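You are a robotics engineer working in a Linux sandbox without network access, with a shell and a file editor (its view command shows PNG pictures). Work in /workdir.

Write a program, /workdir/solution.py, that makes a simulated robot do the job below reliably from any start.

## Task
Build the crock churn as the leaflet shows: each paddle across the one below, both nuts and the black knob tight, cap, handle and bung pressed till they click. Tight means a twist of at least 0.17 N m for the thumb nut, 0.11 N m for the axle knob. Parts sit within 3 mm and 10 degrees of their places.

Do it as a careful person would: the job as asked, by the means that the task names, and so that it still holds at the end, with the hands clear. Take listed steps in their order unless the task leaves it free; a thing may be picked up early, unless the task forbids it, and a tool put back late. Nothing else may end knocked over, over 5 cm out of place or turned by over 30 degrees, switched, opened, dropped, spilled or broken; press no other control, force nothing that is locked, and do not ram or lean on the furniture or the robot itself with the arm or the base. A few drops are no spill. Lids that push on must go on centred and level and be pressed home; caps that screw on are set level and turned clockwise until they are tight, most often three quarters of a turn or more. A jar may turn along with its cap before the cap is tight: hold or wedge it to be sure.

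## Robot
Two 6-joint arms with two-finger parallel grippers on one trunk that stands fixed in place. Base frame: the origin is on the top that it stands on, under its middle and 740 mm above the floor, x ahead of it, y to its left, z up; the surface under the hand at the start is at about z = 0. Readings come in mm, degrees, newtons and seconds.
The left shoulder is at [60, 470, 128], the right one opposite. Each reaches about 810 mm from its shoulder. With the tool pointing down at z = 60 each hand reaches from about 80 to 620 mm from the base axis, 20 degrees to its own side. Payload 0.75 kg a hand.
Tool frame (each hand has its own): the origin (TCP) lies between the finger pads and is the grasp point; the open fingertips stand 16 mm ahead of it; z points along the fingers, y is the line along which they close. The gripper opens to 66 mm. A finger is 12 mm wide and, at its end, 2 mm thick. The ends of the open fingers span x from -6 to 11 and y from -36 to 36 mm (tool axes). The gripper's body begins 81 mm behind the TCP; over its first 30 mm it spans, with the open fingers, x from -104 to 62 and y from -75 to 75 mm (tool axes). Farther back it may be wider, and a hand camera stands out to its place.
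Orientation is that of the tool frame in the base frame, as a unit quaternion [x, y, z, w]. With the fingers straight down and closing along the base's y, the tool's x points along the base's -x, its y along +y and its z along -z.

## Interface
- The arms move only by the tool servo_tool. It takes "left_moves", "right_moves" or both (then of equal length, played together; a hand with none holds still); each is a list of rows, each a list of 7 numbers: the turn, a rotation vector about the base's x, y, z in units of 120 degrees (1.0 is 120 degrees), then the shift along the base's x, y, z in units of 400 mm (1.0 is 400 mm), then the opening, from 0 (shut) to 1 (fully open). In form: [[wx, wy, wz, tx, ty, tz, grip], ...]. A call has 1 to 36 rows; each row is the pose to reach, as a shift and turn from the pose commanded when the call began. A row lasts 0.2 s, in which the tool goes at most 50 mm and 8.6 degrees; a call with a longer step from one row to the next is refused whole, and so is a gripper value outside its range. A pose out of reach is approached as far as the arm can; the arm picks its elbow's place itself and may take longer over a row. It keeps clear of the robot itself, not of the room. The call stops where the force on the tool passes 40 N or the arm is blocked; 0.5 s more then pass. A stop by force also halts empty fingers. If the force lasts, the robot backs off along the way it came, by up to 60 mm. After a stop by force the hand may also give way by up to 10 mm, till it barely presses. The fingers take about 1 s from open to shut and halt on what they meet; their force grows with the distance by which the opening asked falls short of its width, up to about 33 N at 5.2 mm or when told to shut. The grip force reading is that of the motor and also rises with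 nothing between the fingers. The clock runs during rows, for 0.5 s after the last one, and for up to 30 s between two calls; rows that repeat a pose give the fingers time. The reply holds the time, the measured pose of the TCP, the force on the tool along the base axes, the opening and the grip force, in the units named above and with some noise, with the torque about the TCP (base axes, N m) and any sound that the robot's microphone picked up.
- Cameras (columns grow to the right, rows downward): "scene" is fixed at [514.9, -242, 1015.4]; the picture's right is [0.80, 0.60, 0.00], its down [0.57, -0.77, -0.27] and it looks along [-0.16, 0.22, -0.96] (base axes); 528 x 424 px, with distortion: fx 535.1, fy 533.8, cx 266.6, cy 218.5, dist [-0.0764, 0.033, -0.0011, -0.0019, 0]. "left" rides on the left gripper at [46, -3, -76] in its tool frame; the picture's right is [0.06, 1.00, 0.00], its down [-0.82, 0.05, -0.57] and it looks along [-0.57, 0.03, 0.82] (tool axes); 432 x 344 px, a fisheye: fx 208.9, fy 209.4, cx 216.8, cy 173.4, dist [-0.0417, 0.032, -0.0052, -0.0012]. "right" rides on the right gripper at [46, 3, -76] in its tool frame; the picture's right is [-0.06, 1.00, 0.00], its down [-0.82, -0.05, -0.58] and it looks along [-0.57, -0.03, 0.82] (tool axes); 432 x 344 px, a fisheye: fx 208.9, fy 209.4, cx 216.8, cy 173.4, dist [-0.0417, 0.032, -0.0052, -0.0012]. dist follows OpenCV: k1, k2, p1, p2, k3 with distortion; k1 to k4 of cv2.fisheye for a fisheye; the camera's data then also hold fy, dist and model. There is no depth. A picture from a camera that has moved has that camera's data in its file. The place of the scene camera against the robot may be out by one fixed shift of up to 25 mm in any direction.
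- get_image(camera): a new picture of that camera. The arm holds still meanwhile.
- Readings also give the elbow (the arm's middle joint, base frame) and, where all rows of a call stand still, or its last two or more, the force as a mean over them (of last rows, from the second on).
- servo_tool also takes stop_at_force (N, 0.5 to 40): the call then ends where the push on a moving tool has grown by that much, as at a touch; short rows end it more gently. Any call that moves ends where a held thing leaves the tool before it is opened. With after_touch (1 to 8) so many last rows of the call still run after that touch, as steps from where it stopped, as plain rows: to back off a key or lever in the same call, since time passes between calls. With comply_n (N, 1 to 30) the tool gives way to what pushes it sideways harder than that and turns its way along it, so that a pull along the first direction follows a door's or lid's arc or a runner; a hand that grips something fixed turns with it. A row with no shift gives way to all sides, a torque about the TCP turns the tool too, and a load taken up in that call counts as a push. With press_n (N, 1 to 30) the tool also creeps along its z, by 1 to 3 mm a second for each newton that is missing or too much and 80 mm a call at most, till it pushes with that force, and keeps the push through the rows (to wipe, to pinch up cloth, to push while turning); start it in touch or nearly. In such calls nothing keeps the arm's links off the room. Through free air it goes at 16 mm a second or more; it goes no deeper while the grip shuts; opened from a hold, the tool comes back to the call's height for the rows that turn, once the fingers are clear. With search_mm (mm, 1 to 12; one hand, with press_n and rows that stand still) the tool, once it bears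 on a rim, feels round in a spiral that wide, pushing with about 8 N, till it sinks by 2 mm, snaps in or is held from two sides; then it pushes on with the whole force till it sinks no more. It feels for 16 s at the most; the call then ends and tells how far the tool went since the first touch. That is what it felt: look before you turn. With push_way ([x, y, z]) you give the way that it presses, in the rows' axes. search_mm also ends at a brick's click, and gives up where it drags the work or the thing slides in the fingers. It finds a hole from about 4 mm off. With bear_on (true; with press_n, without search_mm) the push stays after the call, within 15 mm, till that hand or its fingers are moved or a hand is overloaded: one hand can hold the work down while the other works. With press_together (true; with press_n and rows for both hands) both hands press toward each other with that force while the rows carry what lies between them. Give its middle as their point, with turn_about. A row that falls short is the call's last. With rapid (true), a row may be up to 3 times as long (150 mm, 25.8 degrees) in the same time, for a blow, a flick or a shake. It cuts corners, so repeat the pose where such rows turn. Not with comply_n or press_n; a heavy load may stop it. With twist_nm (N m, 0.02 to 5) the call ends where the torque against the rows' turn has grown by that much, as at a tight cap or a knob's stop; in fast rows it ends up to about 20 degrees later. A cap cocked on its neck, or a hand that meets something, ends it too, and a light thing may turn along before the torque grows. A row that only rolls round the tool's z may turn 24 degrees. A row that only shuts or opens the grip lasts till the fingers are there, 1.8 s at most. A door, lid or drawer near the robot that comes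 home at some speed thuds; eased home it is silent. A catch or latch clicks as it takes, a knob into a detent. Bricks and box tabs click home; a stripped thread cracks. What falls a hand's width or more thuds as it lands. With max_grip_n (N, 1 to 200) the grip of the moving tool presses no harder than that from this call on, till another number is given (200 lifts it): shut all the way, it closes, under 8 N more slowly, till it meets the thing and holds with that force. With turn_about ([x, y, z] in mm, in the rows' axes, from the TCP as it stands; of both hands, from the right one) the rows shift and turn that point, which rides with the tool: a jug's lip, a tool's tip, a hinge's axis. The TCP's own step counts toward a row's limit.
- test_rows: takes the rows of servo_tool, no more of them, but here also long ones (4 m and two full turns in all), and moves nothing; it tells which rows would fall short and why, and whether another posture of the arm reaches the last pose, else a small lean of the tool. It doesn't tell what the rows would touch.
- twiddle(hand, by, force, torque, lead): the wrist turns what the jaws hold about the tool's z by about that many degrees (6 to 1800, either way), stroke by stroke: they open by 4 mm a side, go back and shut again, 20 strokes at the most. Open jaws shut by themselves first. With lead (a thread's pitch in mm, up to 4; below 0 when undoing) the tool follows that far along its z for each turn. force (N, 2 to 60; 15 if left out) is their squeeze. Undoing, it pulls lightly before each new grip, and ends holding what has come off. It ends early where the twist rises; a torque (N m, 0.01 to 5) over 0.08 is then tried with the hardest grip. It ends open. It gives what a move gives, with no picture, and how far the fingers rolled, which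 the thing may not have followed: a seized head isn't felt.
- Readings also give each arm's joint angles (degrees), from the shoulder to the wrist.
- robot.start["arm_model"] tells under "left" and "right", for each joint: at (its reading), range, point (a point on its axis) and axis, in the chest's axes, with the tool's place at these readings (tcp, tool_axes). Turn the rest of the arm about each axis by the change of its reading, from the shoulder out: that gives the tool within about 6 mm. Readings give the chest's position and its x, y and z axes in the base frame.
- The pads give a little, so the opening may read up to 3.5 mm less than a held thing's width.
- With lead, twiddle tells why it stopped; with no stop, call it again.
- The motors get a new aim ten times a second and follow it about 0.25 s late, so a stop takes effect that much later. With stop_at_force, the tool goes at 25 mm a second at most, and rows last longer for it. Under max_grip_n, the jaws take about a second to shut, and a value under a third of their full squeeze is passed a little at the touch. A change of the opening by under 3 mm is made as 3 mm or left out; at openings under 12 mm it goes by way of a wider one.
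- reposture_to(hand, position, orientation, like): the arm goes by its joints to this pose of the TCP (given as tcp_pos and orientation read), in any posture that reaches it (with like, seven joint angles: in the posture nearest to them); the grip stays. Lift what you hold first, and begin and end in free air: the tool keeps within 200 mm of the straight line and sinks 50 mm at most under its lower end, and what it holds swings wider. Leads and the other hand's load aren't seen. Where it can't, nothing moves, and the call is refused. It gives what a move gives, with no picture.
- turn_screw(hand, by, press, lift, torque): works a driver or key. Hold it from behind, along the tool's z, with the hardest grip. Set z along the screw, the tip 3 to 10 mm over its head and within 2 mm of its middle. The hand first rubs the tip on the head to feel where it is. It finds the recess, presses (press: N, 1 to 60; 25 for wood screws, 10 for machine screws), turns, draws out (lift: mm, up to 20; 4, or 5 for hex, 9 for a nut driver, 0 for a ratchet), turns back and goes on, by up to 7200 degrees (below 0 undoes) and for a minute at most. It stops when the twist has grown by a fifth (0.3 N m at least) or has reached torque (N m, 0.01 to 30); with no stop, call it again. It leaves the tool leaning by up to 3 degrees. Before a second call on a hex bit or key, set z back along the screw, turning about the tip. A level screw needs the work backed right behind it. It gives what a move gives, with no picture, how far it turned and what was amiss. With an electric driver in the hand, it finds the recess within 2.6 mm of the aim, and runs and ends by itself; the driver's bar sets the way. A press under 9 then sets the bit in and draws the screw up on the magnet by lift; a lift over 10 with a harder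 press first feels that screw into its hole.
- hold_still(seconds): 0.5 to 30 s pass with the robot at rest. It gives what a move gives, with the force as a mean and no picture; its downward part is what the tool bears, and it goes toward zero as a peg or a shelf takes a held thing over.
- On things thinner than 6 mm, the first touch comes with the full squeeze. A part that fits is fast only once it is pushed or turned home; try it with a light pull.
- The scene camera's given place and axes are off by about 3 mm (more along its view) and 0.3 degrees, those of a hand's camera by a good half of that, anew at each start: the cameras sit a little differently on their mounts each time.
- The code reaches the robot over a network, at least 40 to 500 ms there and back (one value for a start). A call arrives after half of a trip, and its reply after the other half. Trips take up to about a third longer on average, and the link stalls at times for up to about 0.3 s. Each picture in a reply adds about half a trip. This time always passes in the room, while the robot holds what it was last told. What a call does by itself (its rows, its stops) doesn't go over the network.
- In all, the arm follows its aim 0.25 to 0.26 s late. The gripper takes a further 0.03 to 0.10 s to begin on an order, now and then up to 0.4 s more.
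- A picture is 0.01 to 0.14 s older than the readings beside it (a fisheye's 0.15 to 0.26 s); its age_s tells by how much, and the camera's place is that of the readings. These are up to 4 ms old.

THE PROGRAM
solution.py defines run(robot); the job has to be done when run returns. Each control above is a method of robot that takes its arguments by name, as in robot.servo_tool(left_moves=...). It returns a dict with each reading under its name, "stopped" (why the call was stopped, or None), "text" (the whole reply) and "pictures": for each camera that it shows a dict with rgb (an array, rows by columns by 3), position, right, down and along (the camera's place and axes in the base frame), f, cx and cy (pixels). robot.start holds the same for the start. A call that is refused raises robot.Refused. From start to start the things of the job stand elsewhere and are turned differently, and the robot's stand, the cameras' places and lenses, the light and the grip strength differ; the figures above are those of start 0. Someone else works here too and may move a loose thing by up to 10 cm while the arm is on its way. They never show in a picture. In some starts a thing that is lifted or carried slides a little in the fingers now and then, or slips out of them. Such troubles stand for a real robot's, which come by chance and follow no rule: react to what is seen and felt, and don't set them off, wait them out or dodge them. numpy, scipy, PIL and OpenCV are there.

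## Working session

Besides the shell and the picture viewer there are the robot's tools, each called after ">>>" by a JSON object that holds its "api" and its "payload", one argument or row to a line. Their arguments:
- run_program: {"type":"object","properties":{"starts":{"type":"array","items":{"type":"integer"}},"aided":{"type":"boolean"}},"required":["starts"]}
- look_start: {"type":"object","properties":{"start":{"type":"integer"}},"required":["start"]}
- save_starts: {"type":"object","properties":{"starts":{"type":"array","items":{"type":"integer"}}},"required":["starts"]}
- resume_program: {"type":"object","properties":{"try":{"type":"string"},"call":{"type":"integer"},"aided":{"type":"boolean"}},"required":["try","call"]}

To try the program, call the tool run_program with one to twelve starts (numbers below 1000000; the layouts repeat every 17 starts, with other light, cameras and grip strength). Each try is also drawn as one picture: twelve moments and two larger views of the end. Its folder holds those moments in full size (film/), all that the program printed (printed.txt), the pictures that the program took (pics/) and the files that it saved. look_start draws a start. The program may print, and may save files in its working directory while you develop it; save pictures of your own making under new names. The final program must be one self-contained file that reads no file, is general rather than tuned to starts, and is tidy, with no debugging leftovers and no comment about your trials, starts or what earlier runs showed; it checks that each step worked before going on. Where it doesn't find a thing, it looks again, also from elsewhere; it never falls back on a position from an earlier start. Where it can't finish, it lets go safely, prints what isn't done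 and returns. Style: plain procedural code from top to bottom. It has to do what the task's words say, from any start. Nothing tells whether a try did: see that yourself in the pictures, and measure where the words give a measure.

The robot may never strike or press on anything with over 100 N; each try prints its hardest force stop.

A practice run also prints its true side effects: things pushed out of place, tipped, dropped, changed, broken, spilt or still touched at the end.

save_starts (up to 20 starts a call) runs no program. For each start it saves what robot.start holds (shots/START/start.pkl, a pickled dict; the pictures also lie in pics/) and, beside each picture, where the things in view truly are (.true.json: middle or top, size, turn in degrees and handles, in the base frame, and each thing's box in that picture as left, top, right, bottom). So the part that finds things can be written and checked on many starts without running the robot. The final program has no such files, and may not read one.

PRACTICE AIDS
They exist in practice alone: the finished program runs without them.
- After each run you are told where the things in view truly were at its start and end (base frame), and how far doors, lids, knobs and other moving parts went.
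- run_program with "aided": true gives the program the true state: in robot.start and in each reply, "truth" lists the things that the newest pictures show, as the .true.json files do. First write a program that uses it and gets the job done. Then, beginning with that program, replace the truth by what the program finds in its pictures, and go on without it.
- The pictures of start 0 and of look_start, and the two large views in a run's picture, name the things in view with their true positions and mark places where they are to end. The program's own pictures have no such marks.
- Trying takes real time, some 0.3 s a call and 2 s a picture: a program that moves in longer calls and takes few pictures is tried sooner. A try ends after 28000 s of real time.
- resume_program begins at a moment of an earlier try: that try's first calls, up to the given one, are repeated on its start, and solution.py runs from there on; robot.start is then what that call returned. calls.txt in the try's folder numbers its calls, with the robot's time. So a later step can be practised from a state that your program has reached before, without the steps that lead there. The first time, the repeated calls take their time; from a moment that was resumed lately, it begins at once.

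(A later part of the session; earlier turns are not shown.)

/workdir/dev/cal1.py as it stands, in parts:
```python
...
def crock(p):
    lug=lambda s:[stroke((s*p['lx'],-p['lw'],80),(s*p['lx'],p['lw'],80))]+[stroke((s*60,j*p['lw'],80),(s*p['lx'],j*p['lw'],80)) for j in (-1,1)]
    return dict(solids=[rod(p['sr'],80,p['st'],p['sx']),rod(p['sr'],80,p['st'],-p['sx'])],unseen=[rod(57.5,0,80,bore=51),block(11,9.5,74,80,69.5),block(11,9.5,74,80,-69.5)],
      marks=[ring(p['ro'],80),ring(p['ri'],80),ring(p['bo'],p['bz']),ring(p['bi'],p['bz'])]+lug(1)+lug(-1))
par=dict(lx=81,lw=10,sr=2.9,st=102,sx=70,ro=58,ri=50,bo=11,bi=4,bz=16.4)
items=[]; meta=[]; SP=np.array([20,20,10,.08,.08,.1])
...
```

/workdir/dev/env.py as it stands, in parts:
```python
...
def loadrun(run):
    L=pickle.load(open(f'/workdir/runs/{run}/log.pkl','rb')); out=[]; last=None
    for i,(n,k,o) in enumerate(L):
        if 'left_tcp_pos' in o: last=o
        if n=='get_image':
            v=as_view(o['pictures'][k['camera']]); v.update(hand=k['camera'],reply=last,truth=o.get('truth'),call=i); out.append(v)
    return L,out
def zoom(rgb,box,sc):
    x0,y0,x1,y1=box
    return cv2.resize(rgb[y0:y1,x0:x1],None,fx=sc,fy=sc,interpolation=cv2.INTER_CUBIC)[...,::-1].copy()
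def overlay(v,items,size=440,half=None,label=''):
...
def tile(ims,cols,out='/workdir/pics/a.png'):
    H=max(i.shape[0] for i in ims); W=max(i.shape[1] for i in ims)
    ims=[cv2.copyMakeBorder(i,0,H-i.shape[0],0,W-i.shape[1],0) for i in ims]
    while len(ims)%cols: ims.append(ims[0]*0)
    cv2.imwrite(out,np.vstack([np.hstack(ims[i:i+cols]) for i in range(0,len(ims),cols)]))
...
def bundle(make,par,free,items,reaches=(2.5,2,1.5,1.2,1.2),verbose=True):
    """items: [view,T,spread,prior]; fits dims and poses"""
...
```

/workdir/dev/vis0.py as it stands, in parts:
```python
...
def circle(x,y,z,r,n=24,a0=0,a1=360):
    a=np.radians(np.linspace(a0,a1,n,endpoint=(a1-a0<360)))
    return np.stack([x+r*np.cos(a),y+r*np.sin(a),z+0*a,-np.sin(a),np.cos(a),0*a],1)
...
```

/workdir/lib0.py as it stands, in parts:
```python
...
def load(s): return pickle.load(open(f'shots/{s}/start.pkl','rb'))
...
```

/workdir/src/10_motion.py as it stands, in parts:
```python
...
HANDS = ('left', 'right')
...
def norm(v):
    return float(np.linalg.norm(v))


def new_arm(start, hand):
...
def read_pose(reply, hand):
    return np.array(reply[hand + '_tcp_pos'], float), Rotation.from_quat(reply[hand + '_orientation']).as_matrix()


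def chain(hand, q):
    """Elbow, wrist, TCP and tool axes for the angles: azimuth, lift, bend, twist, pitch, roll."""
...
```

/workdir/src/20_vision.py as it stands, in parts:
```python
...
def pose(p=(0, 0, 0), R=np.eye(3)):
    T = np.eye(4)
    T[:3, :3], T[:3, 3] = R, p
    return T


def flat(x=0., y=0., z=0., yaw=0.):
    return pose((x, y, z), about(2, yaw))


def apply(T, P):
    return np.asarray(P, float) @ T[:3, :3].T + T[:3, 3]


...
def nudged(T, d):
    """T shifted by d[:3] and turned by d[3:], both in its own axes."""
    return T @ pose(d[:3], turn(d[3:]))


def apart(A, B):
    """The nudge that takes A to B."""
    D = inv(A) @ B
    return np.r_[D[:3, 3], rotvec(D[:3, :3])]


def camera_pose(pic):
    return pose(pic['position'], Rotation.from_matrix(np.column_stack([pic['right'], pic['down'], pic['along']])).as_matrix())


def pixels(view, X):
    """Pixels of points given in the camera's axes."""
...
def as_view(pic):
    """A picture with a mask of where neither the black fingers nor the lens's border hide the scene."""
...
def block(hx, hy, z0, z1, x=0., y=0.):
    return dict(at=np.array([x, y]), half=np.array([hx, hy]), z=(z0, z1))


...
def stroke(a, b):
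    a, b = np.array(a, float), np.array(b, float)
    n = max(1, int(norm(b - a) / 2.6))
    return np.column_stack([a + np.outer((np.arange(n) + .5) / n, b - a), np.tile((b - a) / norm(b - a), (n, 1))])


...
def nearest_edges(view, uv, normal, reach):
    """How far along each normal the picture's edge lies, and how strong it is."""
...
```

View /workdir/pics/a.png

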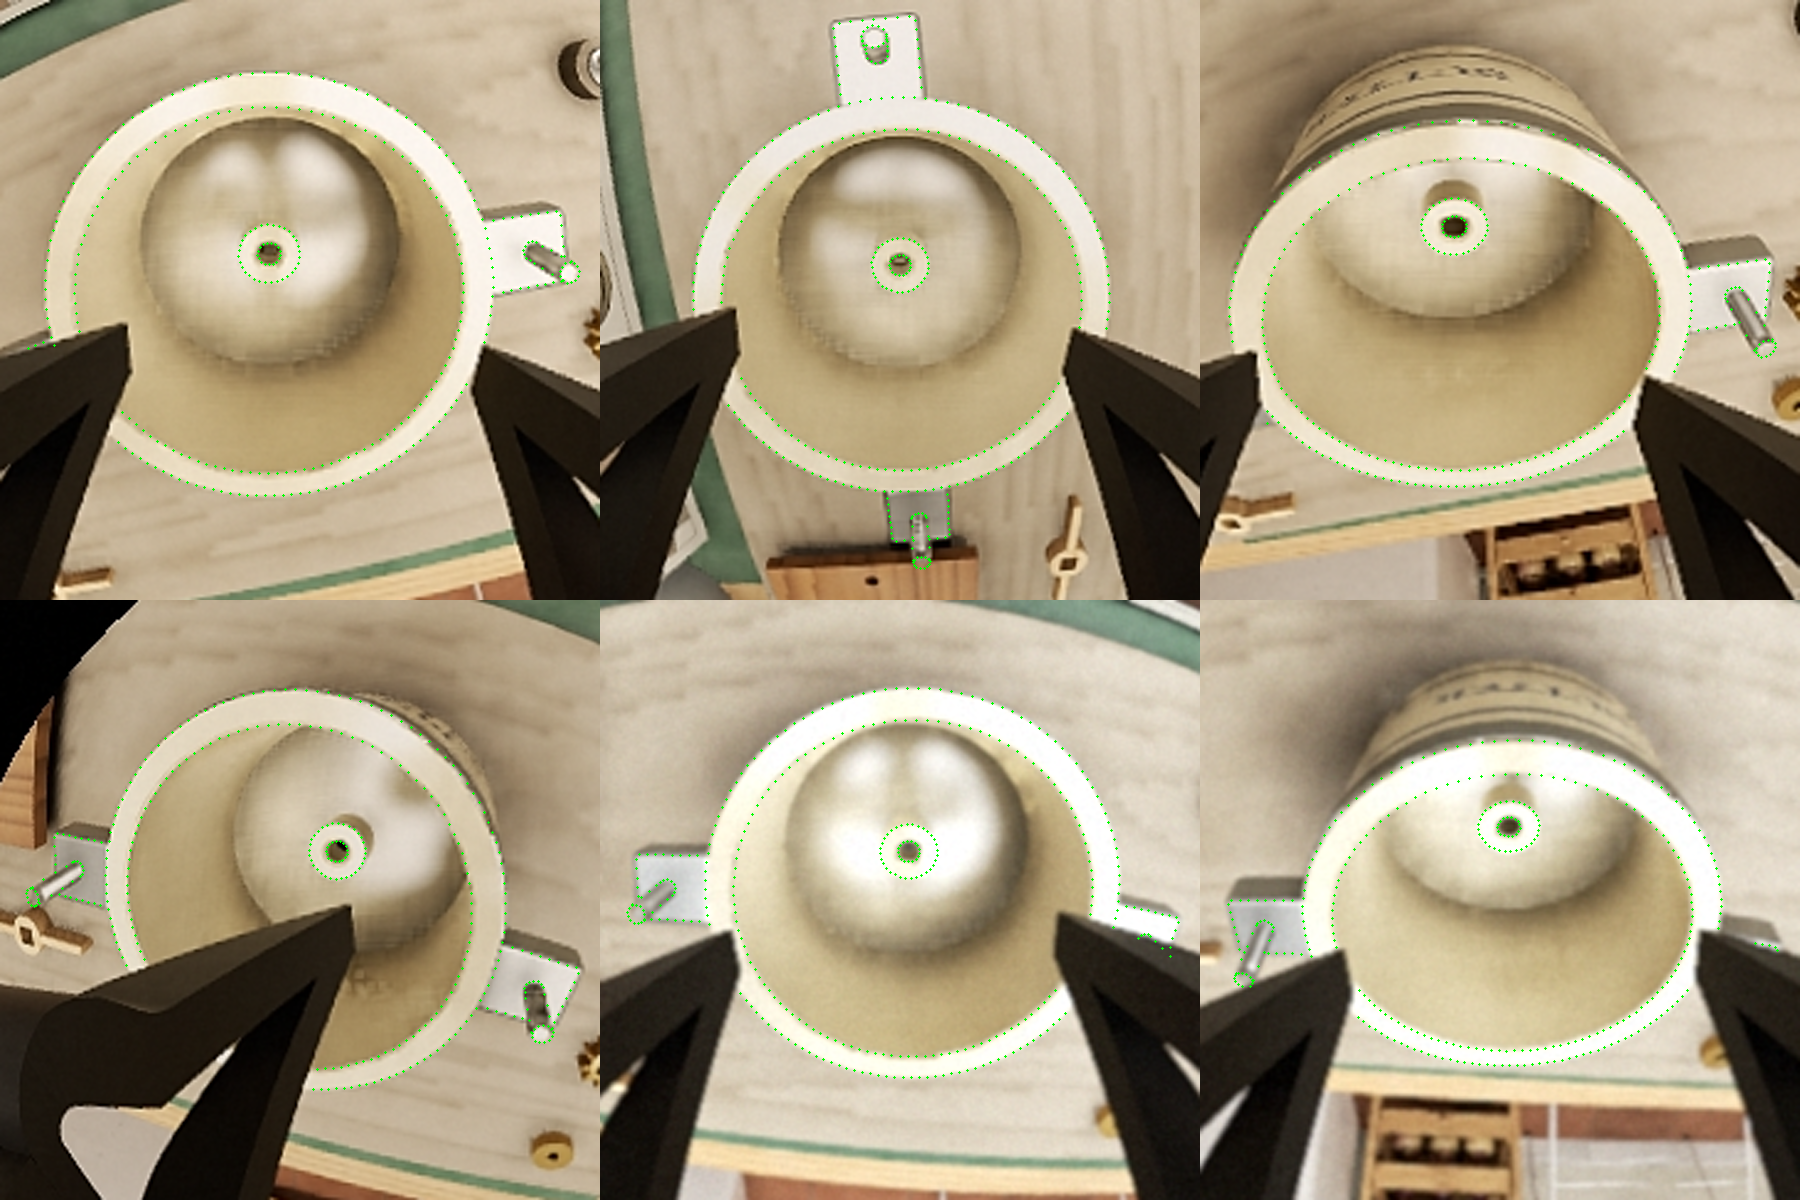

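```bash
cd /workdir && python3 - <<'E'
s=open('dev/cal1.py').read()
s=s.replace("(s*p['lx'],-p['lw'],80),(s*p['lx'],p['lw'],80))]+[stroke((s*60,j*p['lw'],80),(s*p['lx'],j*p['lw'],80))","(s*p['lx'],-p['lw'],p['lz']),(s*p['lx'],p['lw'],p['lz']))]+[stroke((s*60,j*p['lw'],p['lz']),(s*p['lx'],j*p['lw'],p['lz']))")
s=s.replace("rod(p['sr'],80,","rod(p['sr'],p['lz'],").replace("block(11,9.5,74,80,","block(10,9.3,74,78.5,").replace("par=dict(lx=81,lw=10,sr=2.9,st=102,sx=70,ro=58,ri=50,bo=11,bi=4,bz=16.4)","par=dict(lx=80,lw=9.9,lz=80,sr=2.6,st=100.6,sx=70,ro=58,ri=50,bo=11,bi=4,bz=17.4)").replace("k!='lx'","k!='ro'")
open('dev/cal1.py','w').write(s)
E
python3 dev/cal1.py
cat > dev/cal2.py <<'E'
exec(open('dev/env.py').read())
D=pickle.load(open('/tmp/cal1.pkl','rb'))
def loads(q):
    a=np.cos(q[1]); b=np.cos(q[2]-q[1]); c=np.cos(q[2]-q[1]+q[4])
    return np.array([.6*a+.35*b+.08*c,.8*b+.2*c,c])
for run,rows in D.items():
    L=pickle.load(open(f'runs/{run}/log.pkl','rb')); st=L[0][2]
    for h in HANDS: new_arm(st,h)
    def errs(x):
        out=[]
        for h,q,mount,W,T,H,sc in rows:
            dq=x[:6].copy(); dq[[1,2,4]]+=x[6:9]*loads(q)*[-1,1,1]
            C=pose(*chain(h,q+dq)[2:])@nudged(mount,x[9:15])
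            Tm=T@pose((0,0,80)); Tm[:3,3]*=1+x[19]; Tm=Tm@pose((0,0,-80))
            out.append(apart(Tm,inv(C)@W@flat(*x[15:19])))
        return np.array(out)
    sig=np.r_[np.radians([.7,.7,.7,2,2,2]),np.radians([1,1,1]),1.5,1.5,1.5,np.radians([.2,.2,.2]),.4,.4,2,.006,.02]
    def res(x):
        e=errs(x); return np.concatenate([np.linalg.cholesky(inv(inv(r[5])+np.diag([.1,.1,.1,.001,.001,.001])**2)).T@d for r,d in zip(rows,e)]+[x/sig])
    r=least_squares(res,np.zeros(20),x_scale=sig); x=r.x; sd=np.sqrt(np.diag(inv(r.jac.T@r.jac)))
    print(run,'chi2',2*r.cost,len(rows)*6); sc=np.r_[[57.3]*9,1,1,1,57.3,57.3,57.3,1,1,1,57.3,100]
    print('x ',x*sc); print('sd',sd*sc)
    for row,e in zip(rows,errs(x)):
        top=e[:3]+np.cross(e[3:],[0,0,80])
        print(np.degrees(row[1]).round(0),'rim',top,np.degrees(e[3:]),'%.2f'%row[6])
E
python3 dev/cal2.py
```

```text
007_start0 [0.81, 0.75, 0.8, 0.76, 0.75, 0.7, 0.73, 0.74, 0.73, 0.8, 0.78, 0.71, 0.83]
lx=79.48(0.07) lw=9.76(0.03) lz=80.29(0.11) sr=2.42(0.03) st=100.51(0.12) sx=69.77(0.06) ri=49.74(0.02) bo=10.67(0.04) bi=4.13(0.04) bz=17.45(0.21)
007_start8 [0.76, 0.7, 0.78, 0.76, 0.69, 0.68, 0.74, 0.72, 0.67, 0.74, 0.64, 0.61, 0.7]
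lx=79.19(0.07) lw=9.73(0.03) lz=80.21(0.11) sr=2.39(0.03) st=100.41(0.14) sx=69.82(0.06) ri=49.75(0.02) bo=10.79(0.05) bi=3.89(0.04) bz=17.55(0.23)
007_start15 [0.76, 0.65, 0.75, 0.75, 0.69, 0.72, 0.77, 0.75, 0.63, 0.77, 0.66, 0.59, 0.72]
lx=79.22(0.07) lw=9.79(0.03) lz=80.11(0.09) sr=2.43(0.03) st=99.93(0.12) sx=69.85(0.05) ri=49.51(0.02) bo=10.88(0.04) bi=4.10(0.04) bz=17.92(0.21)
lx=79.30(0.04) lw=9.76(0.02) lz=80.17(0.06) sr=2.41(0.01) st=100.22(0.07) sx=69.84(0.03) ri=49.67(0.01) bo=10.76(0.02) bi=4.05(0.02) bz=17.63(0.13)
007_start0 chi2 189.3730378541394 78
x  [-0.56 -1.78  0.16  2.85 -0.14 -0.89 -1.13 -0.16  0.49 -1.5   0.3   2.91  0.31  0.15  0.12 -0.05 -0.19 -4.58  0.05  0.63]
sd [0.05 0.17 0.37 0.04 0.07 0.22 0.15 0.43 0.19 0.2  0.53 0.76 0.04 0.12 0.16 0.39 0.33 0.98 0.1  0.12]
[-63.  47.  32.   0. 106.   0.] rim [ 0.03 -0.11 -0.18] [-0.31  0.15  0.05] 0.81
[-62.  50.  52.  -1.  88.   0.] rim [-0.08  0.08 -0.01] [-0.16 -0.11 -0.17] 0.78
[-63.  51.  54.   0.  87.  80.] rim [-0.07 -0.01  0.01] [ 0.02 -0.22  0.11] 0.83
[-62.  51.  53.  -0.  87. 160.] rim [-0.02 -0.04 -0.16] [-0.19  0.14  0.02] 0.81
[-62.  50.  52.  -0.  88.   0.] rim [-0.22 -0.18  0.1 ] [-0.01 -0.07 -0.04] 0.80
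[-62.  50.  53.  -0.  87. -80.] rim [ 0.2  -0.09 -0.05] [-0.04 -0.06 -0.03] 0.76
[ -62.   50.   52.    0.   87. -160.] rim [0.25 0.08 0.16] [-0.13  0.44  0.2 ] 0.75
[-63.  50.  53.  -0.  88.   0.] rim [ 0.04 -0.    0.2 ] [ 0.06 -0.   -0.04] 0.76
[-63.  70.  84.  -0.  55.  -0.] rim [ 0.18 -0.13  0.3 ] [ 0.44 -0.01  0.26] 0.78
[-62.  31.  16.   0. 115.   0.] rim [-0.31  0.48  0.13] [-0.34 -0.11 -0.1 ] 0.81
[-57.  57.  67.   0.  81. -30.] rim [-0.34  0.22  0.32] [ 0.24 -0.81  0.35] 0.81
[-69.  50.  54.  -0.  86.  30.] rim [ 0.36 -0.   -0.17] [ 0.15  0.52 -0.16] 0.78
[-63.  46.  30.  -0. 106.  -0.] rim [-0.07  0.02 -0.22] [-0.1   0.06  0.06] 0.83
007_start8 chi2 163.73991655363963 78
x  [-0.28 -1.53  0.25 -0.35  0.78  2.24 -0.97 -0.52  0.46  0.05  1.31 -1.68  0.34  0.04  0.05  0.03  0.3  -2.52 -0.5   0.68]
sd [0.05 0.17 0.42 0.04 0.08 0.22 0.15 0.5  0.2  0.21 0.54 0.78 0.04 0.12 0.16 0.39 0.33 1.   0.1  0.12]
[ 58.  49.  37.  -0. 105.   0.] rim [ 0.17  0.12 -0.25] [-0.48 -0.01  0.08] 0.77
[57. 53. 57.  0. 85. -0.] rim [-0.11 -0.18 -0.17] [ 0.19 -0.04 -0.05] 0.71
[57. 52. 56. -0. 86. 80.] rim [-0.22  0.2  -0.03] [ 0.04 -0.13  0.06] 0.79
[ 57.  53.  56.  -0.  86. 160.] rim [-0.08 -0.02  0.13] [-0.2   0.03 -0.1 ] 0.79
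[58. 52. 56. -0. 86.  0.] rim [ 0.09 -0.17 -0.01] [0.17 0.02 0.01] 0.68
[ 58.  52.  56.  -0.  86. -80.] rim [-0.05  0.11  0.4 ] [-0.33  0.09  0.04] 0.70
[  58.   53.   57.   -0.   86. -160.] rim [ 0.1  -0.02  0.07] [-0.16  0.07  0.03] 0.76
[57. 52. 56.  0. 86.  0.] rim [ 0.09 -0.02  0.2 ] [ 0.28  0.   -0.05] 0.74
[59. 71. 86. -0. 55.  1.] rim [-0.21  0.09  0.03] [-0.05 -0.43  0.69] 0.68
[ 57.  35.  24.  -0. 111.  -0.] rim [0.04 0.08 0.02] [-0.24  0.07 -0.1 ] 0.74
[ 64.  54.  61.  -0.  83. -29.] rim [-0.41 -0.19  0.19] [ 0.51 -0.71  0.15] 0.71
[52. 58. 67.  0. 81. 30.] rim [ 0.41  0.   -0.1 ] [ 0.04  0.72 -0.22] 0.69
[ 57.  52.  39.  -0. 102.   0.] rim [ 0.16  0.04 -0.2 ] [-0.35  0.63 -0.12] 0.76
007_start15 chi2 205.86254582523682 78
x  [-0.73  0.68  0.38  2.62 -0.8   0.89  0.41 -0.04  0.66 -0.35 -2.25  2.83  0.34  0.12  0.1   0.38 -1.58 -1.56 -0.01  0.41]
sd [0.05 0.18 0.41 0.04 0.07 0.22 0.16 0.48 0.19 0.21 0.55 0.78 0.04 0.12 0.16 0.39 0.33 0.99 0.1  0.12]
[ 57.  48.  35.   0. 105.  -0.] rim [ 0.07  0.01 -0.21] [-0.24  0.01 -0.04] 0.80
[57. 53. 57. -0. 85. -0.] rim [ 0.   -0.06 -0.21] [-0.05  0.19 -0.1 ] 0.72
[58. 53. 57.  0. 86. 80.] rim [-0.19 -0.17 -0.04] [ 0.18 -0.19  0.25] 0.79
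[ 58.  53.  56.  -0.  86. 160.] rim [ 0.16  0.08 -0.13] [-0.26  0.21  0.07] 0.80
[57. 52. 56.  0. 86. -0.] rim [-0.03 -0.13 -0.  ] [-0.13 -0.03 -0.01] 0.75
[ 58.  52.  56.  -0.  86. -80.] rim [-0.2   0.03  0.01] [-0.11 -0.24  0.07] 0.72
[  58.   52.   56.   -0.   87. -160.] rim [0.07 0.07 0.04] [-0.09  0.1   0.15] 0.79
[57. 52. 56. -0. 86.  0.] rim [-0.25  0.25 -0.11] [ 0.09 -0.34  0.04] 0.79
[58. 72. 87. -0. 55. -0.] rim [0.02 0.15 0.54] [ 0.63 -0.22 -0.05] 0.69
[ 57.  35.  23.   0. 112.  -0.] rim [-0.06  0.64  0.08] [-0.5  -0.31 -0.18] 0.79
[ 64.  53.  60.   0.  83. -30.] rim [-0.1  -0.06  0.55] [ 0.14 -0.51  0.11] 0.72
[52. 58. 67. -0. 81. 30.] rim [-0.05 -0.06 -0.01] [ 0.21  0.24 -0.03] 0.69
[ 58.  50.  37.   0. 103.   0.] rim [-0.1  -0.33 -0.34] [-0.17  0.1  -0.03] 0.77
```

```bash
cd /workdir && cat > dev/t.py <<'E'
exec(open('dev/env.py').read())
L,V=loadrun('006_start14'); st=L[0][2]
ims=[]
for v in V[:10]:
    h=v['hand']; print(h,v['reply'][h+'_finger_gap'] if h!='scene' else '')
for i in (0,1,3,4):
    v=V[i]; h=v['hand']; mount=inv(pose(*read_pose(st,h)))@camera_pose(st['pictures'][h]); g=v['reply'][h+'_finger_gap']/2
    rgb=(255*(v['rgb']/255.)**.55).astype(np.uint8); box=(116,100,316,320); sc=4
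    im=zoom(rgb,box,sc)
    for s in (-1,1):
        for x,z in [(6,16),(-6,16),(6,0),(-6,0),(0,16),(6,-20),(-6,-20)]:
            a,b=pixels(v,apply(inv(mount),[x,s*g,z])); cv2.circle(im,(int((a-box[0]+.5)*sc),int((b-box[1]+.5)*sc)),2,(0,255,0),-1)
    ims.append(im)
print(mount)
tile(ims,2)
E
python3 dev/t.py
```

```text
right 0.0
right 13.0
right 25.9
right 46.0
right 66.0
scene 
scene 
scene 
scene 
scene 
[[ -0.06  -0.82  -0.57  46.33]
 [  1.    -0.05  -0.04   3.79]
 [  0.    -0.57   0.82 -76.12]
 [  0.     0.     0.     1.  ]]
```

View /workdir/pics/a.png

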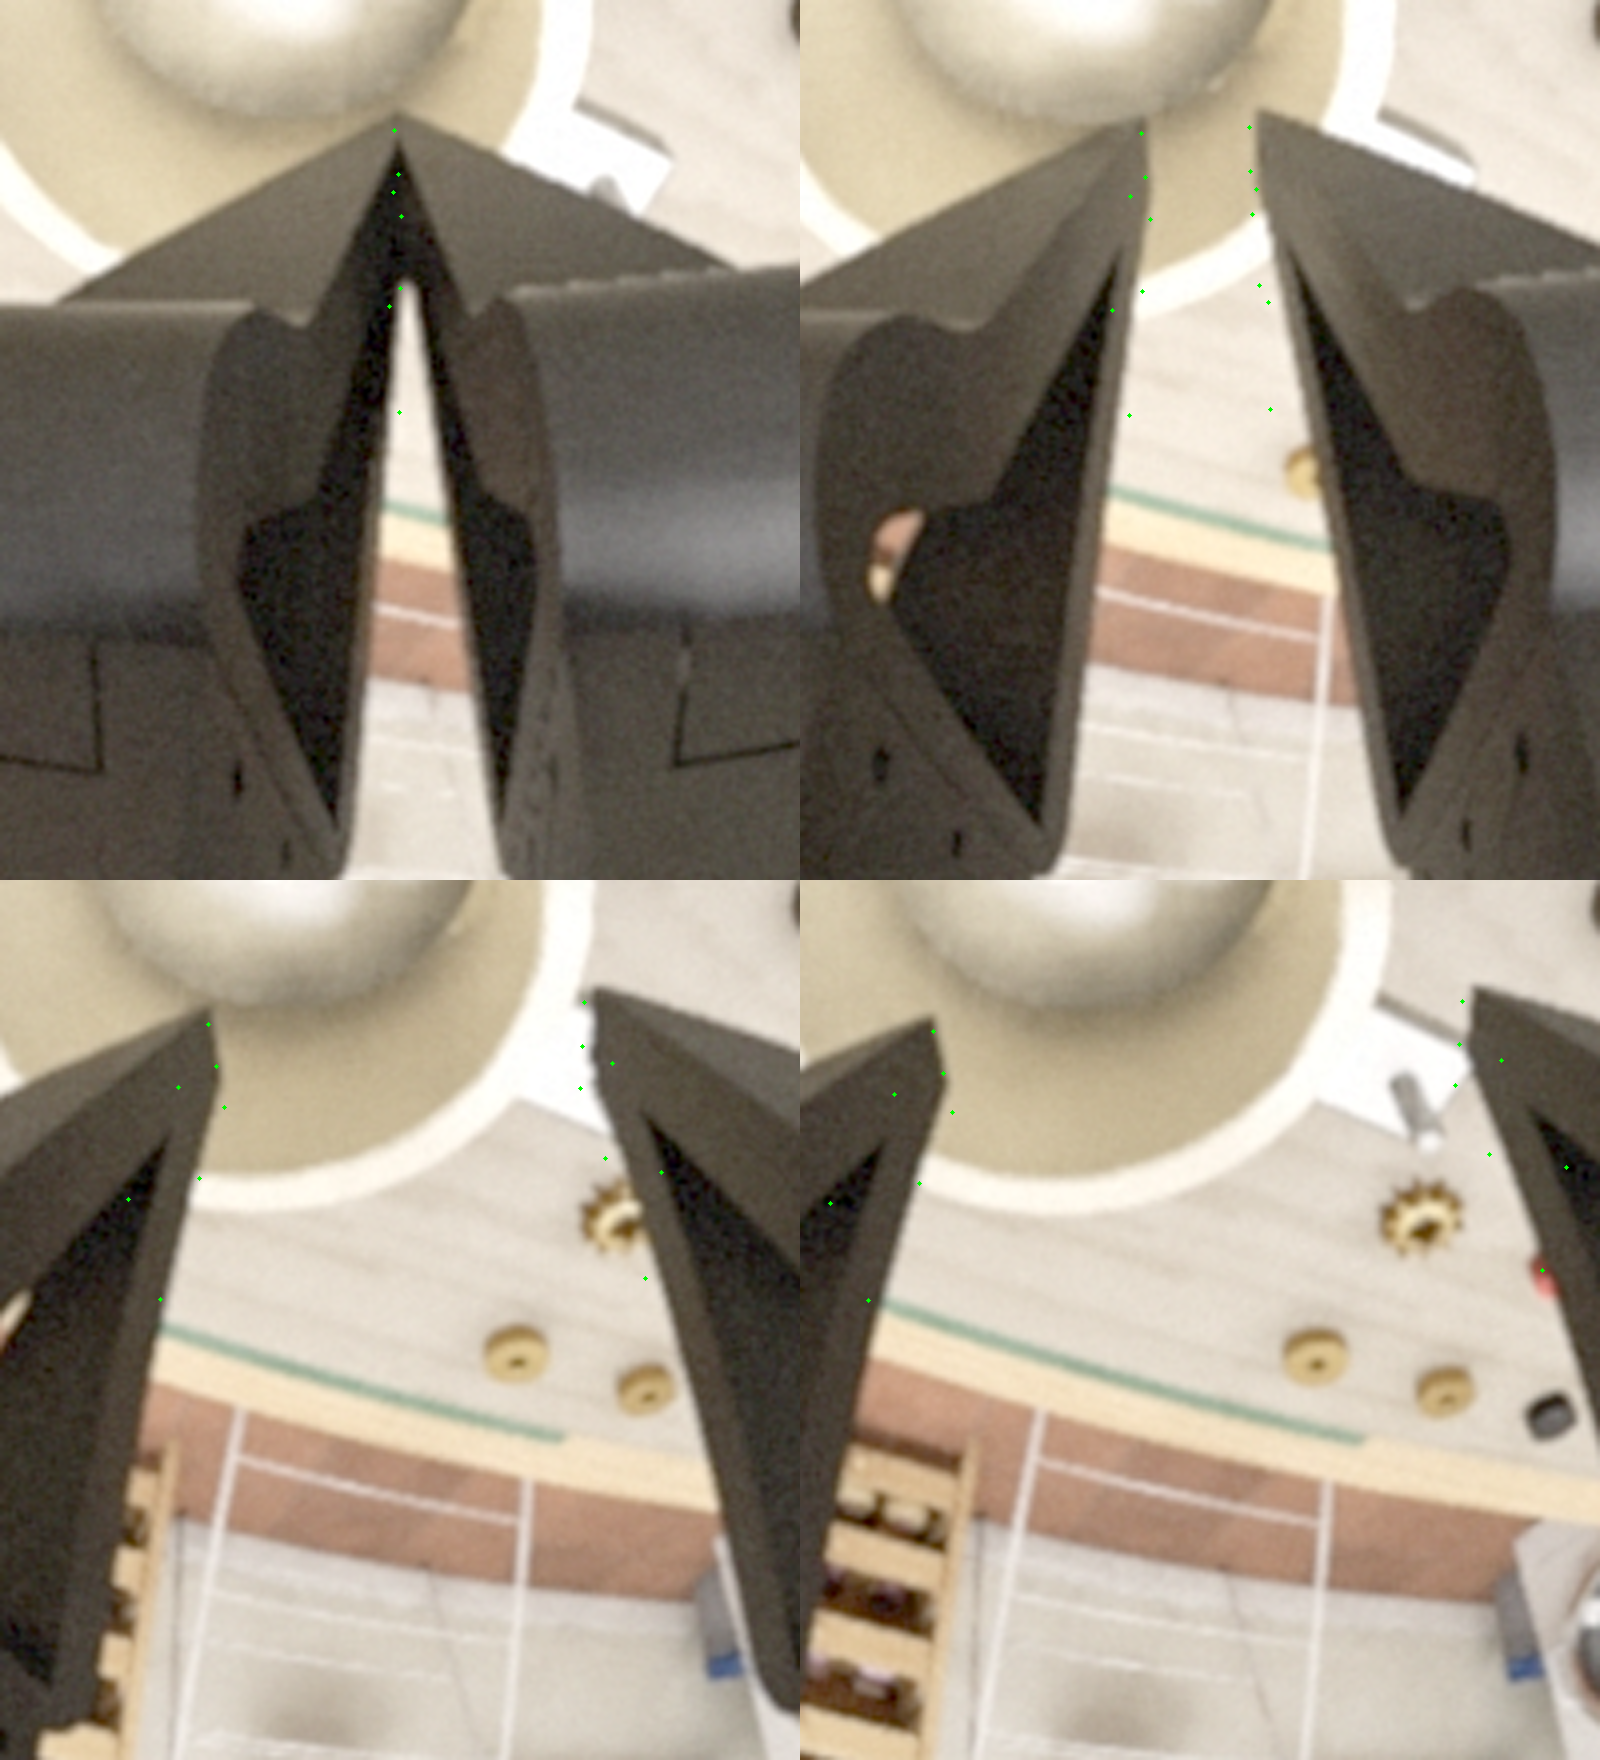

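```bash
cd /workdir && cat > dev/fing.py <<'E'
exec(open('dev/env.py').read())
def fingers(p,g=33.):
    m=[]
    for s in (-1,1):
        y=s*(g+p['e'])
        m+=[stroke((p['xa'],y,16),(p['xb'],y,16)),stroke((p['xa'],y,16),(p['xc'],y,-30)),stroke((p['xb'],y+s*p['t'],16),(p['xd'],y+s*p['w'],-20))]
    return dict(solids=[],marks=m)
par=dict(xa=-2.,xb=8.,xc=-14.,xd=18.,w=16.,e=0.,t=.5)
SP=np.array([1.5,1.5,2,.003,.003,.003])
L,V=loadrun('006_start14'); st=L[0][2]; mount=inv(pose(*read_pose(st,'right')))@camera_pose(st['pictures']['right'])
from scipy.optimize import minimize
Vs=[v for v in V[1:5]]
for v in Vs: v['clear']=v['clear']*0+1; v['g']=v['reply']['right_finger_gap']/2
keys=['xa','xb','xc','xd','w','t']
x=np.r_[[par[k] for k in keys],0,1,0]
def pts(x,v):
    p=dict(par,**dict(zip(keys,x))); T=inv(pose(x[6:9])@mount); out=[]
    for s in (-1,1):
        y=s*v['g']
        for a,b,n in [((p['xa'],y,16),(p['xb'],y,16),4),((p['xa'],y,16),(p['xc'],y,-30),14),((p['xb'],y+s*p['t'],16),(p['xd'],y+s*p['w'],-20),12)]:
            t=(np.arange(n)+.5)/n; P=np.array(a)+np.outer(t,np.array(b)-a); uv=pixels(v,apply(T,P)); al=pixels(v,apply(T,P+.001*(np.array(b)-a)))-uv
            out.append(np.c_[uv,al[:,::-1]*(1,-1)/np.linalg.norm(al,axis=1)[:,None]])
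    return np.vstack(out)
for reach in (12,8,5,3,2,1.5):
    obs=[]
    for v in Vs:
        a=pts(x,v); off,s=nearest_edges(v,a[:,:2],a[:,2:],reach); obs.append((a[:,:2]+off[:,None]*a[:,2:],a[:,2:],s>30))
    r=least_squares(lambda x:np.concatenate([(((pts(x,v)[:,:2]-e)*n).sum(1))[ok] for v,(e,n,ok) in zip(Vs,obs)]+[x[6:9]*.2]),x,loss='cauchy',f_scale=reach/4); x=r.x
    print(x,np.median(abs(r.fun)))
par.update(zip(keys,x))
ims=[overlay(v,[(fingers(par,v['g']),inv(pose(x[6:9])@mount))],500) for v in Vs]
import os
items=[]
for s in range(17):
    if s==10: continue
    st=pickle.load(open(f'shots/{s}/start.pkl','rb'))
    for h in HANDS:
        v=as_view(st['pictures'][h]); v['clear']=v['clear']*0+1
        T0=inv(inv(pose(*read_pose(st,h)))@camera_pose(st['pictures'][h]))
        T,H,sc=fit(v,fingers(par),T0,SP,reaches=(8,6,4,3,2,1.5)); items.append([v,T,SP,T0])
par=bundle(fingers,par,keys,items,reaches=(2,1.5,1.5,1.5,1.5,1.5))
D=[]
for it in items:
    T,H,sc=fit(it[0],fingers(par),it[3],SP,reaches=(8,6,4,3,2,1.5)); d=apart(it[3],T); D.append(d*[1,1,1,57,57,57]); print(D[-1],'%.2f'%sc,inv(it[3])[:3,3])
D=np.array(D); print(D[::2].mean(0),D[1::2].mean(0),D.std(0))
ims+=[overlay(it[0],[(fingers(par),it[1])],500) for it in items[:4]]
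tile(ims,4)
E
python3 dev/fing.py
```

```text
[-0.83  7.89 -7.   14.97 20.55  5.27  0.   -0.8   0.96] 0.4246649228572841
[-1.14  8.23 -7.38 15.37 17.59  2.43  0.   -0.78  1.  ] 0.22410065199910134
[-1.08  8.16 -7.95 15.33 17.68  2.69 -0.   -0.73  0.99] 0.20464771244257432
[-1.04  8.18 -8.4  15.33 17.69  2.55 -0.   -0.72  0.97] 0.17668878398217325
[-1.02  8.22 -8.92 15.32 17.72  2.4  -0.   -0.74  0.98] 0.15408506836558883
[-1.04  8.27 -8.93 15.31 17.75  2.25 -0.   -0.74  0.97] 0.14142058407950084
xa=-1.14(0.26) xb=9.14(0.39) xc=-9.05(0.26) xd=16.92(0.39) w=13.34(1.16) t=-0.10(1.17)
[ 1.34  0.25 -1.29 -0.13  0.01  0.11] 0.90 [ 46.79  -3.18 -76.43]
[-0.05 -0.98  2.54  0.19  0.06 -0.  ] 0.90 [ 47.24   2.57 -75.59]
[-1.71 -0.77 -0.18 -0.08 -0.05 -0.04] 0.90 [ 46.65  -3.25 -76.61]
[ 0.95 -2.37  1.09  0.18 -0.01  0.21] 0.87 [ 47.24   2.75 -75.78]
[ 0.54 -0.68 -1.14 -0.09 -0.04  0.02] 0.91 [ 47.46  -2.8  -76.7 ]
[ 1.5   3.63 -1.6  -0.12 -0.01 -0.03] 0.91 [ 46.94   3.41 -75.81]
[-0.36 -0.02 -2.34 -0.11  0.   -0.12] 0.91 [ 47.05  -3.05 -76.41]
[ 1.26  2.8   0.04  0.07 -0.02 -0.23] 0.91 [ 47.09   3.16 -75.8 ]
[-2.12  0.12  0.54 -0.07 -0.04 -0.01] 0.91 [ 45.41  -2.38 -76.71]
[ 0.47 -0.23 -1.09  0.1   0.05 -0.  ] 0.90 [ 45.73   1.95 -76.01]
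[-1.9   0.68  1.65  0.01 -0.11 -0.18] 0.89 [ 46.36  -1.99 -76.5 ]
[-0.61  1.67  0.14  0.11  0.01 -0.06] 0.92 [ 45.64   3.   -75.63]
[ 3.36  0.27 -0.9  -0.06  0.02 -0.02] 0.90 [ 47.46  -2.35 -76.49]
[ 0.14  0.5   0.17  0.17 -0.01 -0.01] 0.91 [ 46.29   3.81 -76.01]
[ 1.05 -0.72  0.03 -0.    0.06 -0.  ] 0.90 [ 47.06  -2.45 -76.6 ]
[-0.77  0.22  2.3   0.18  0.07 -0.07] 0.90 [ 46.33   3.45 -75.82]
[-0.97 -2.59  0.35  0.   -0.02 -0.02] 0.90 [ 46.04  -3.44 -76.52]
[-0.73 -0.69  1.48  0.03 -0.08  0.09] 0.91 [ 46.74   2.   -75.89]
[ 0.95 -0.99  0.8  -0.02 -0.01  0.01] 0.90 [ 47.06  -2.29 -76.6 ]
[ 1.39 -0.01  0.52  0.22  0.08  0.02] 0.89 [ 46.59   3.61 -75.92]
[ 1.39 -0.97  1.55  0.04  0.01 -0.08] 0.91 [ 47.36  -3.06 -76.3 ]
[ 3.31 -0.51 -2.46  0.08  0.13  0.13] 0.90 [ 47.18   3.05 -75.89]
[ 0.9  -1.97 -0.31  0.    0.    0.21] 0.90 [ 46.41  -2.01 -76.3 ]
[-0.85  1.46  1.06  0.03  0.04  0.02] 0.90 [ 45.29   3.09 -75.81]
[-1.83  0.06  0.32 -0.   -0.11 -0.12] 0.90 [ 46.42  -2.1  -76.42]
[-3.58 -0.75  3.98  0.17 -0.03 -0.07] 0.86 [ 45.77   2.89 -75.72]
[ 1.86  1.35 -1.5  -0.11  0.1   0.01] 0.90 [ 46.85  -1.94 -76.49]
[-0.25  0.91 -1.17  0.13  0.07  0.09] 0.89 [ 46.33   3.79 -76.12]
[ 1.38 -0.16 -0.08  0.12 -0.01 -0.13] 0.90 [ 47.07  -2.1  -76.6 ]
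[-1.52  0.72  1.59  0.12 -0.09  0.06] 0.88 [ 46.43   3.6  -75.73]
[-2.48 -0.38 -1.23 -0.06 -0.01 -0.1 ] 0.89 [ 45.75  -3.13 -76.52]
[-0.5  -1.04 -0.84  0.15 -0.01  0.04] 0.90 [ 45.8   1.8 -76. ]
[ 0.09 -0.41 -0.23 -0.04 -0.01 -0.03] [0.01 0.33 0.48 0.11 0.02 0.01] [1.59 1.29 1.43 0.1  0.06 0.1 ]
```

View /workdir/pics/a.png

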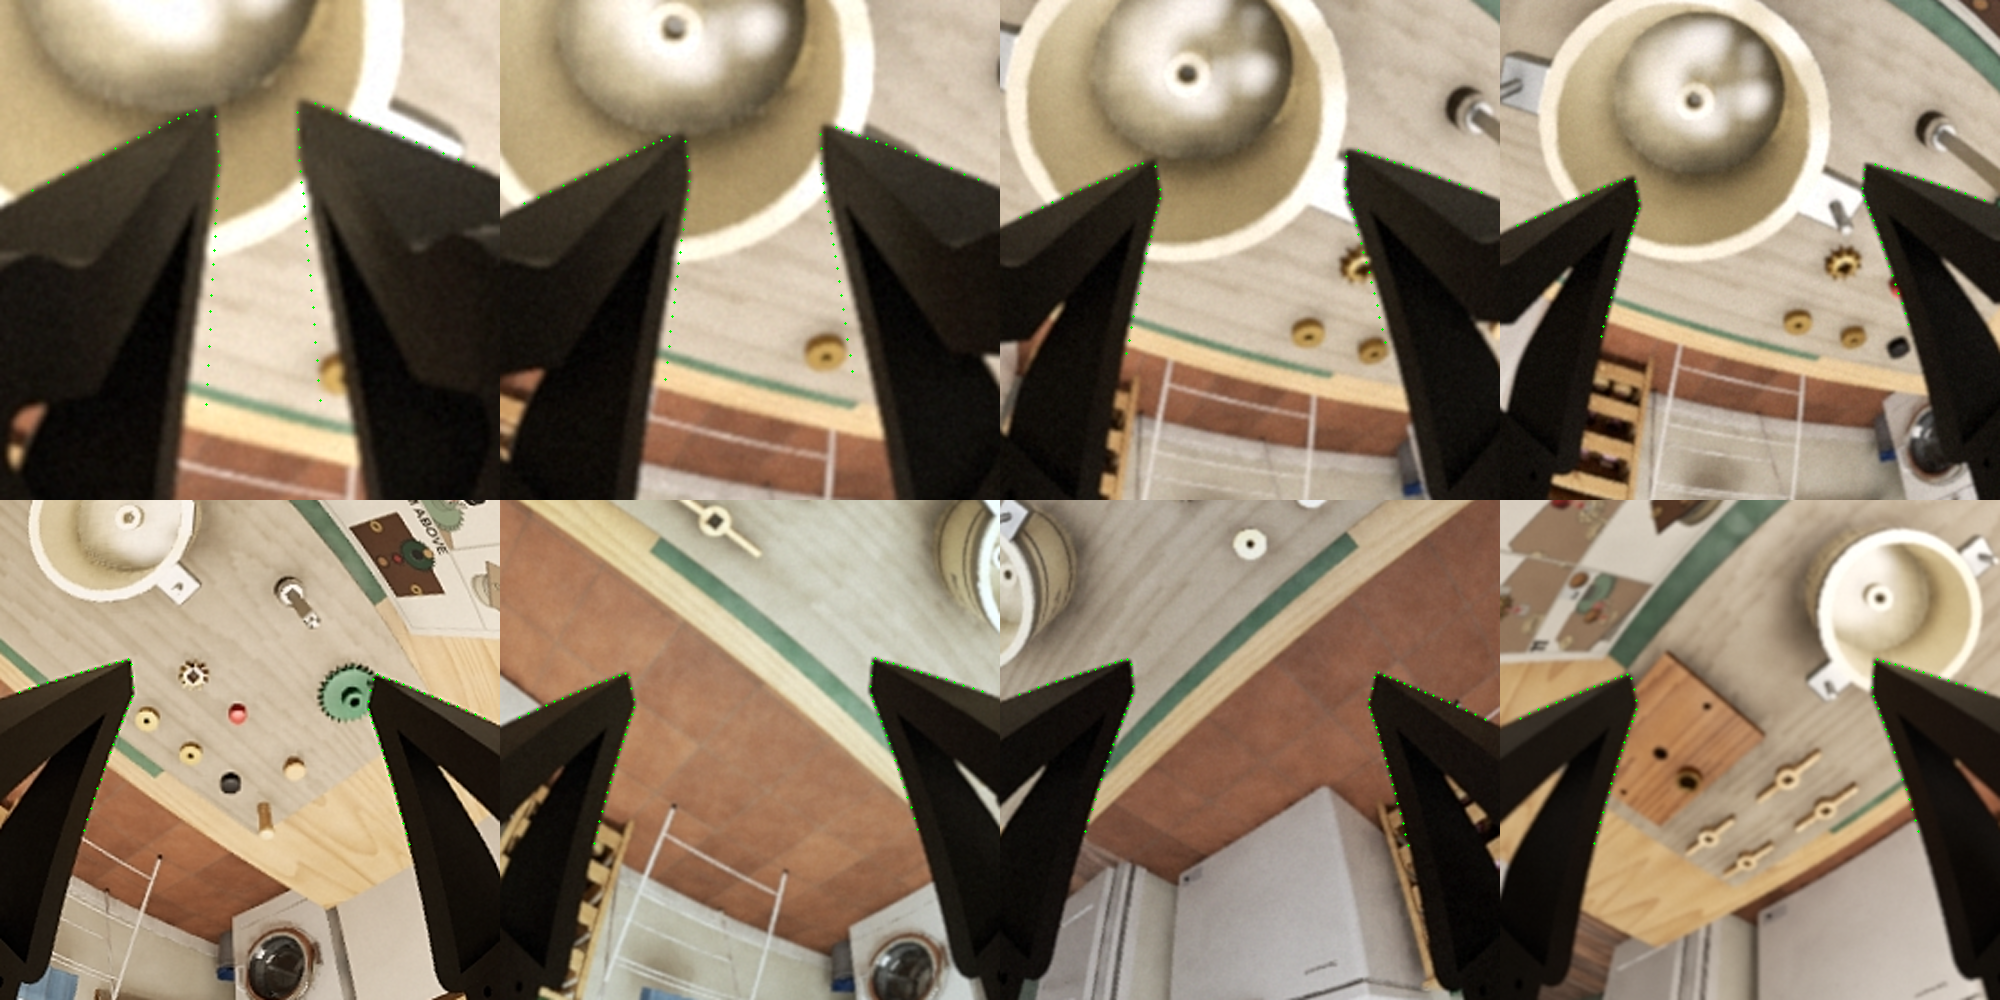

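```bash
cd /workdir && python3 - <<'E'
s=open('dev/fing.py').read()
s=s.replace("(p['xc'],y,-30)","(p['xc'],y+s*p['u'],-30)").replace("t=.5)","t=2.,u=2.)").replace("'w','t']","'w','t','u']").replace("x[6:9]","x[7:10]").replace("xc=-14.","xc=-14.")
s=s.replace("par=bundle(fingers,par,keys,","par=bundle(fingers,par,keys[:4],").replace("print(D[-1],'%.2f'%sc,inv(it[3])[:3,3])","pass")
open('dev/fing.py','w').write(s)
E
python3 dev/fing.py; cat > dev/t.py <<'E'
exec(open('dev/env.py').read())
L,V=loadrun('004_start1')
ims=[]
def z(i,c,h=40):
    box=(c[0]-h,c[1]-h,c[0]+h,c[1]+h); ims.append(cv2.resize(zoom(V[i]['rgb'],box,8),(480,480),interpolation=cv2.INTER_AREA))
z(15,(205,125),70); z(16,(205,120),80); z(11,(245,70),35); z(11,(160,150),35); z(12,(125,130),35);z(13,(150,150),35); z(38,(205,90),35); z(40,(207,195),48)
z(30,(220,190),85); z(37,(205,190),35); z(41,(205,195),50); z(42,(235,165),55)
tile(ims,4)
E
python3 dev/t.py
```

```text
[ -1.28   7.93 -18.06  14.9   20.33   4.1    4.54  -0.    -0.69   0.84] 0.15836218400185342
[ -1.24   8.21 -18.87  15.3   17.64   2.56   4.92  -0.    -0.71   0.94] 0.10943261183565091
[ -1.22   8.11 -18.93  15.32  17.69   2.8    4.94  -0.    -0.71   0.98] 0.09555894721958116
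[ -1.18   8.19 -18.91  15.31  17.74   2.51   4.93  -0.    -0.72   0.97] 0.09571832302537983
[ -1.16   8.19 -18.87  15.32  17.69   2.47   4.91  -0.    -0.72   0.94] 0.09259584878357861
[ -1.16   8.23 -18.87  15.3   17.72   2.32   4.91  -0.    -0.72   0.93] 0.09366741903669862
xa=-1.15(0.26) xb=8.53(0.26) xc=-18.45(0.26) xd=15.75(0.26)
[ 0.08 -0.25 -0.18  0.12 -0.    0.  ] [ 0.01  0.17  0.52 -0.05  0.01 -0.03] [1.65 1.31 1.51 0.1  0.05 0.09]
```

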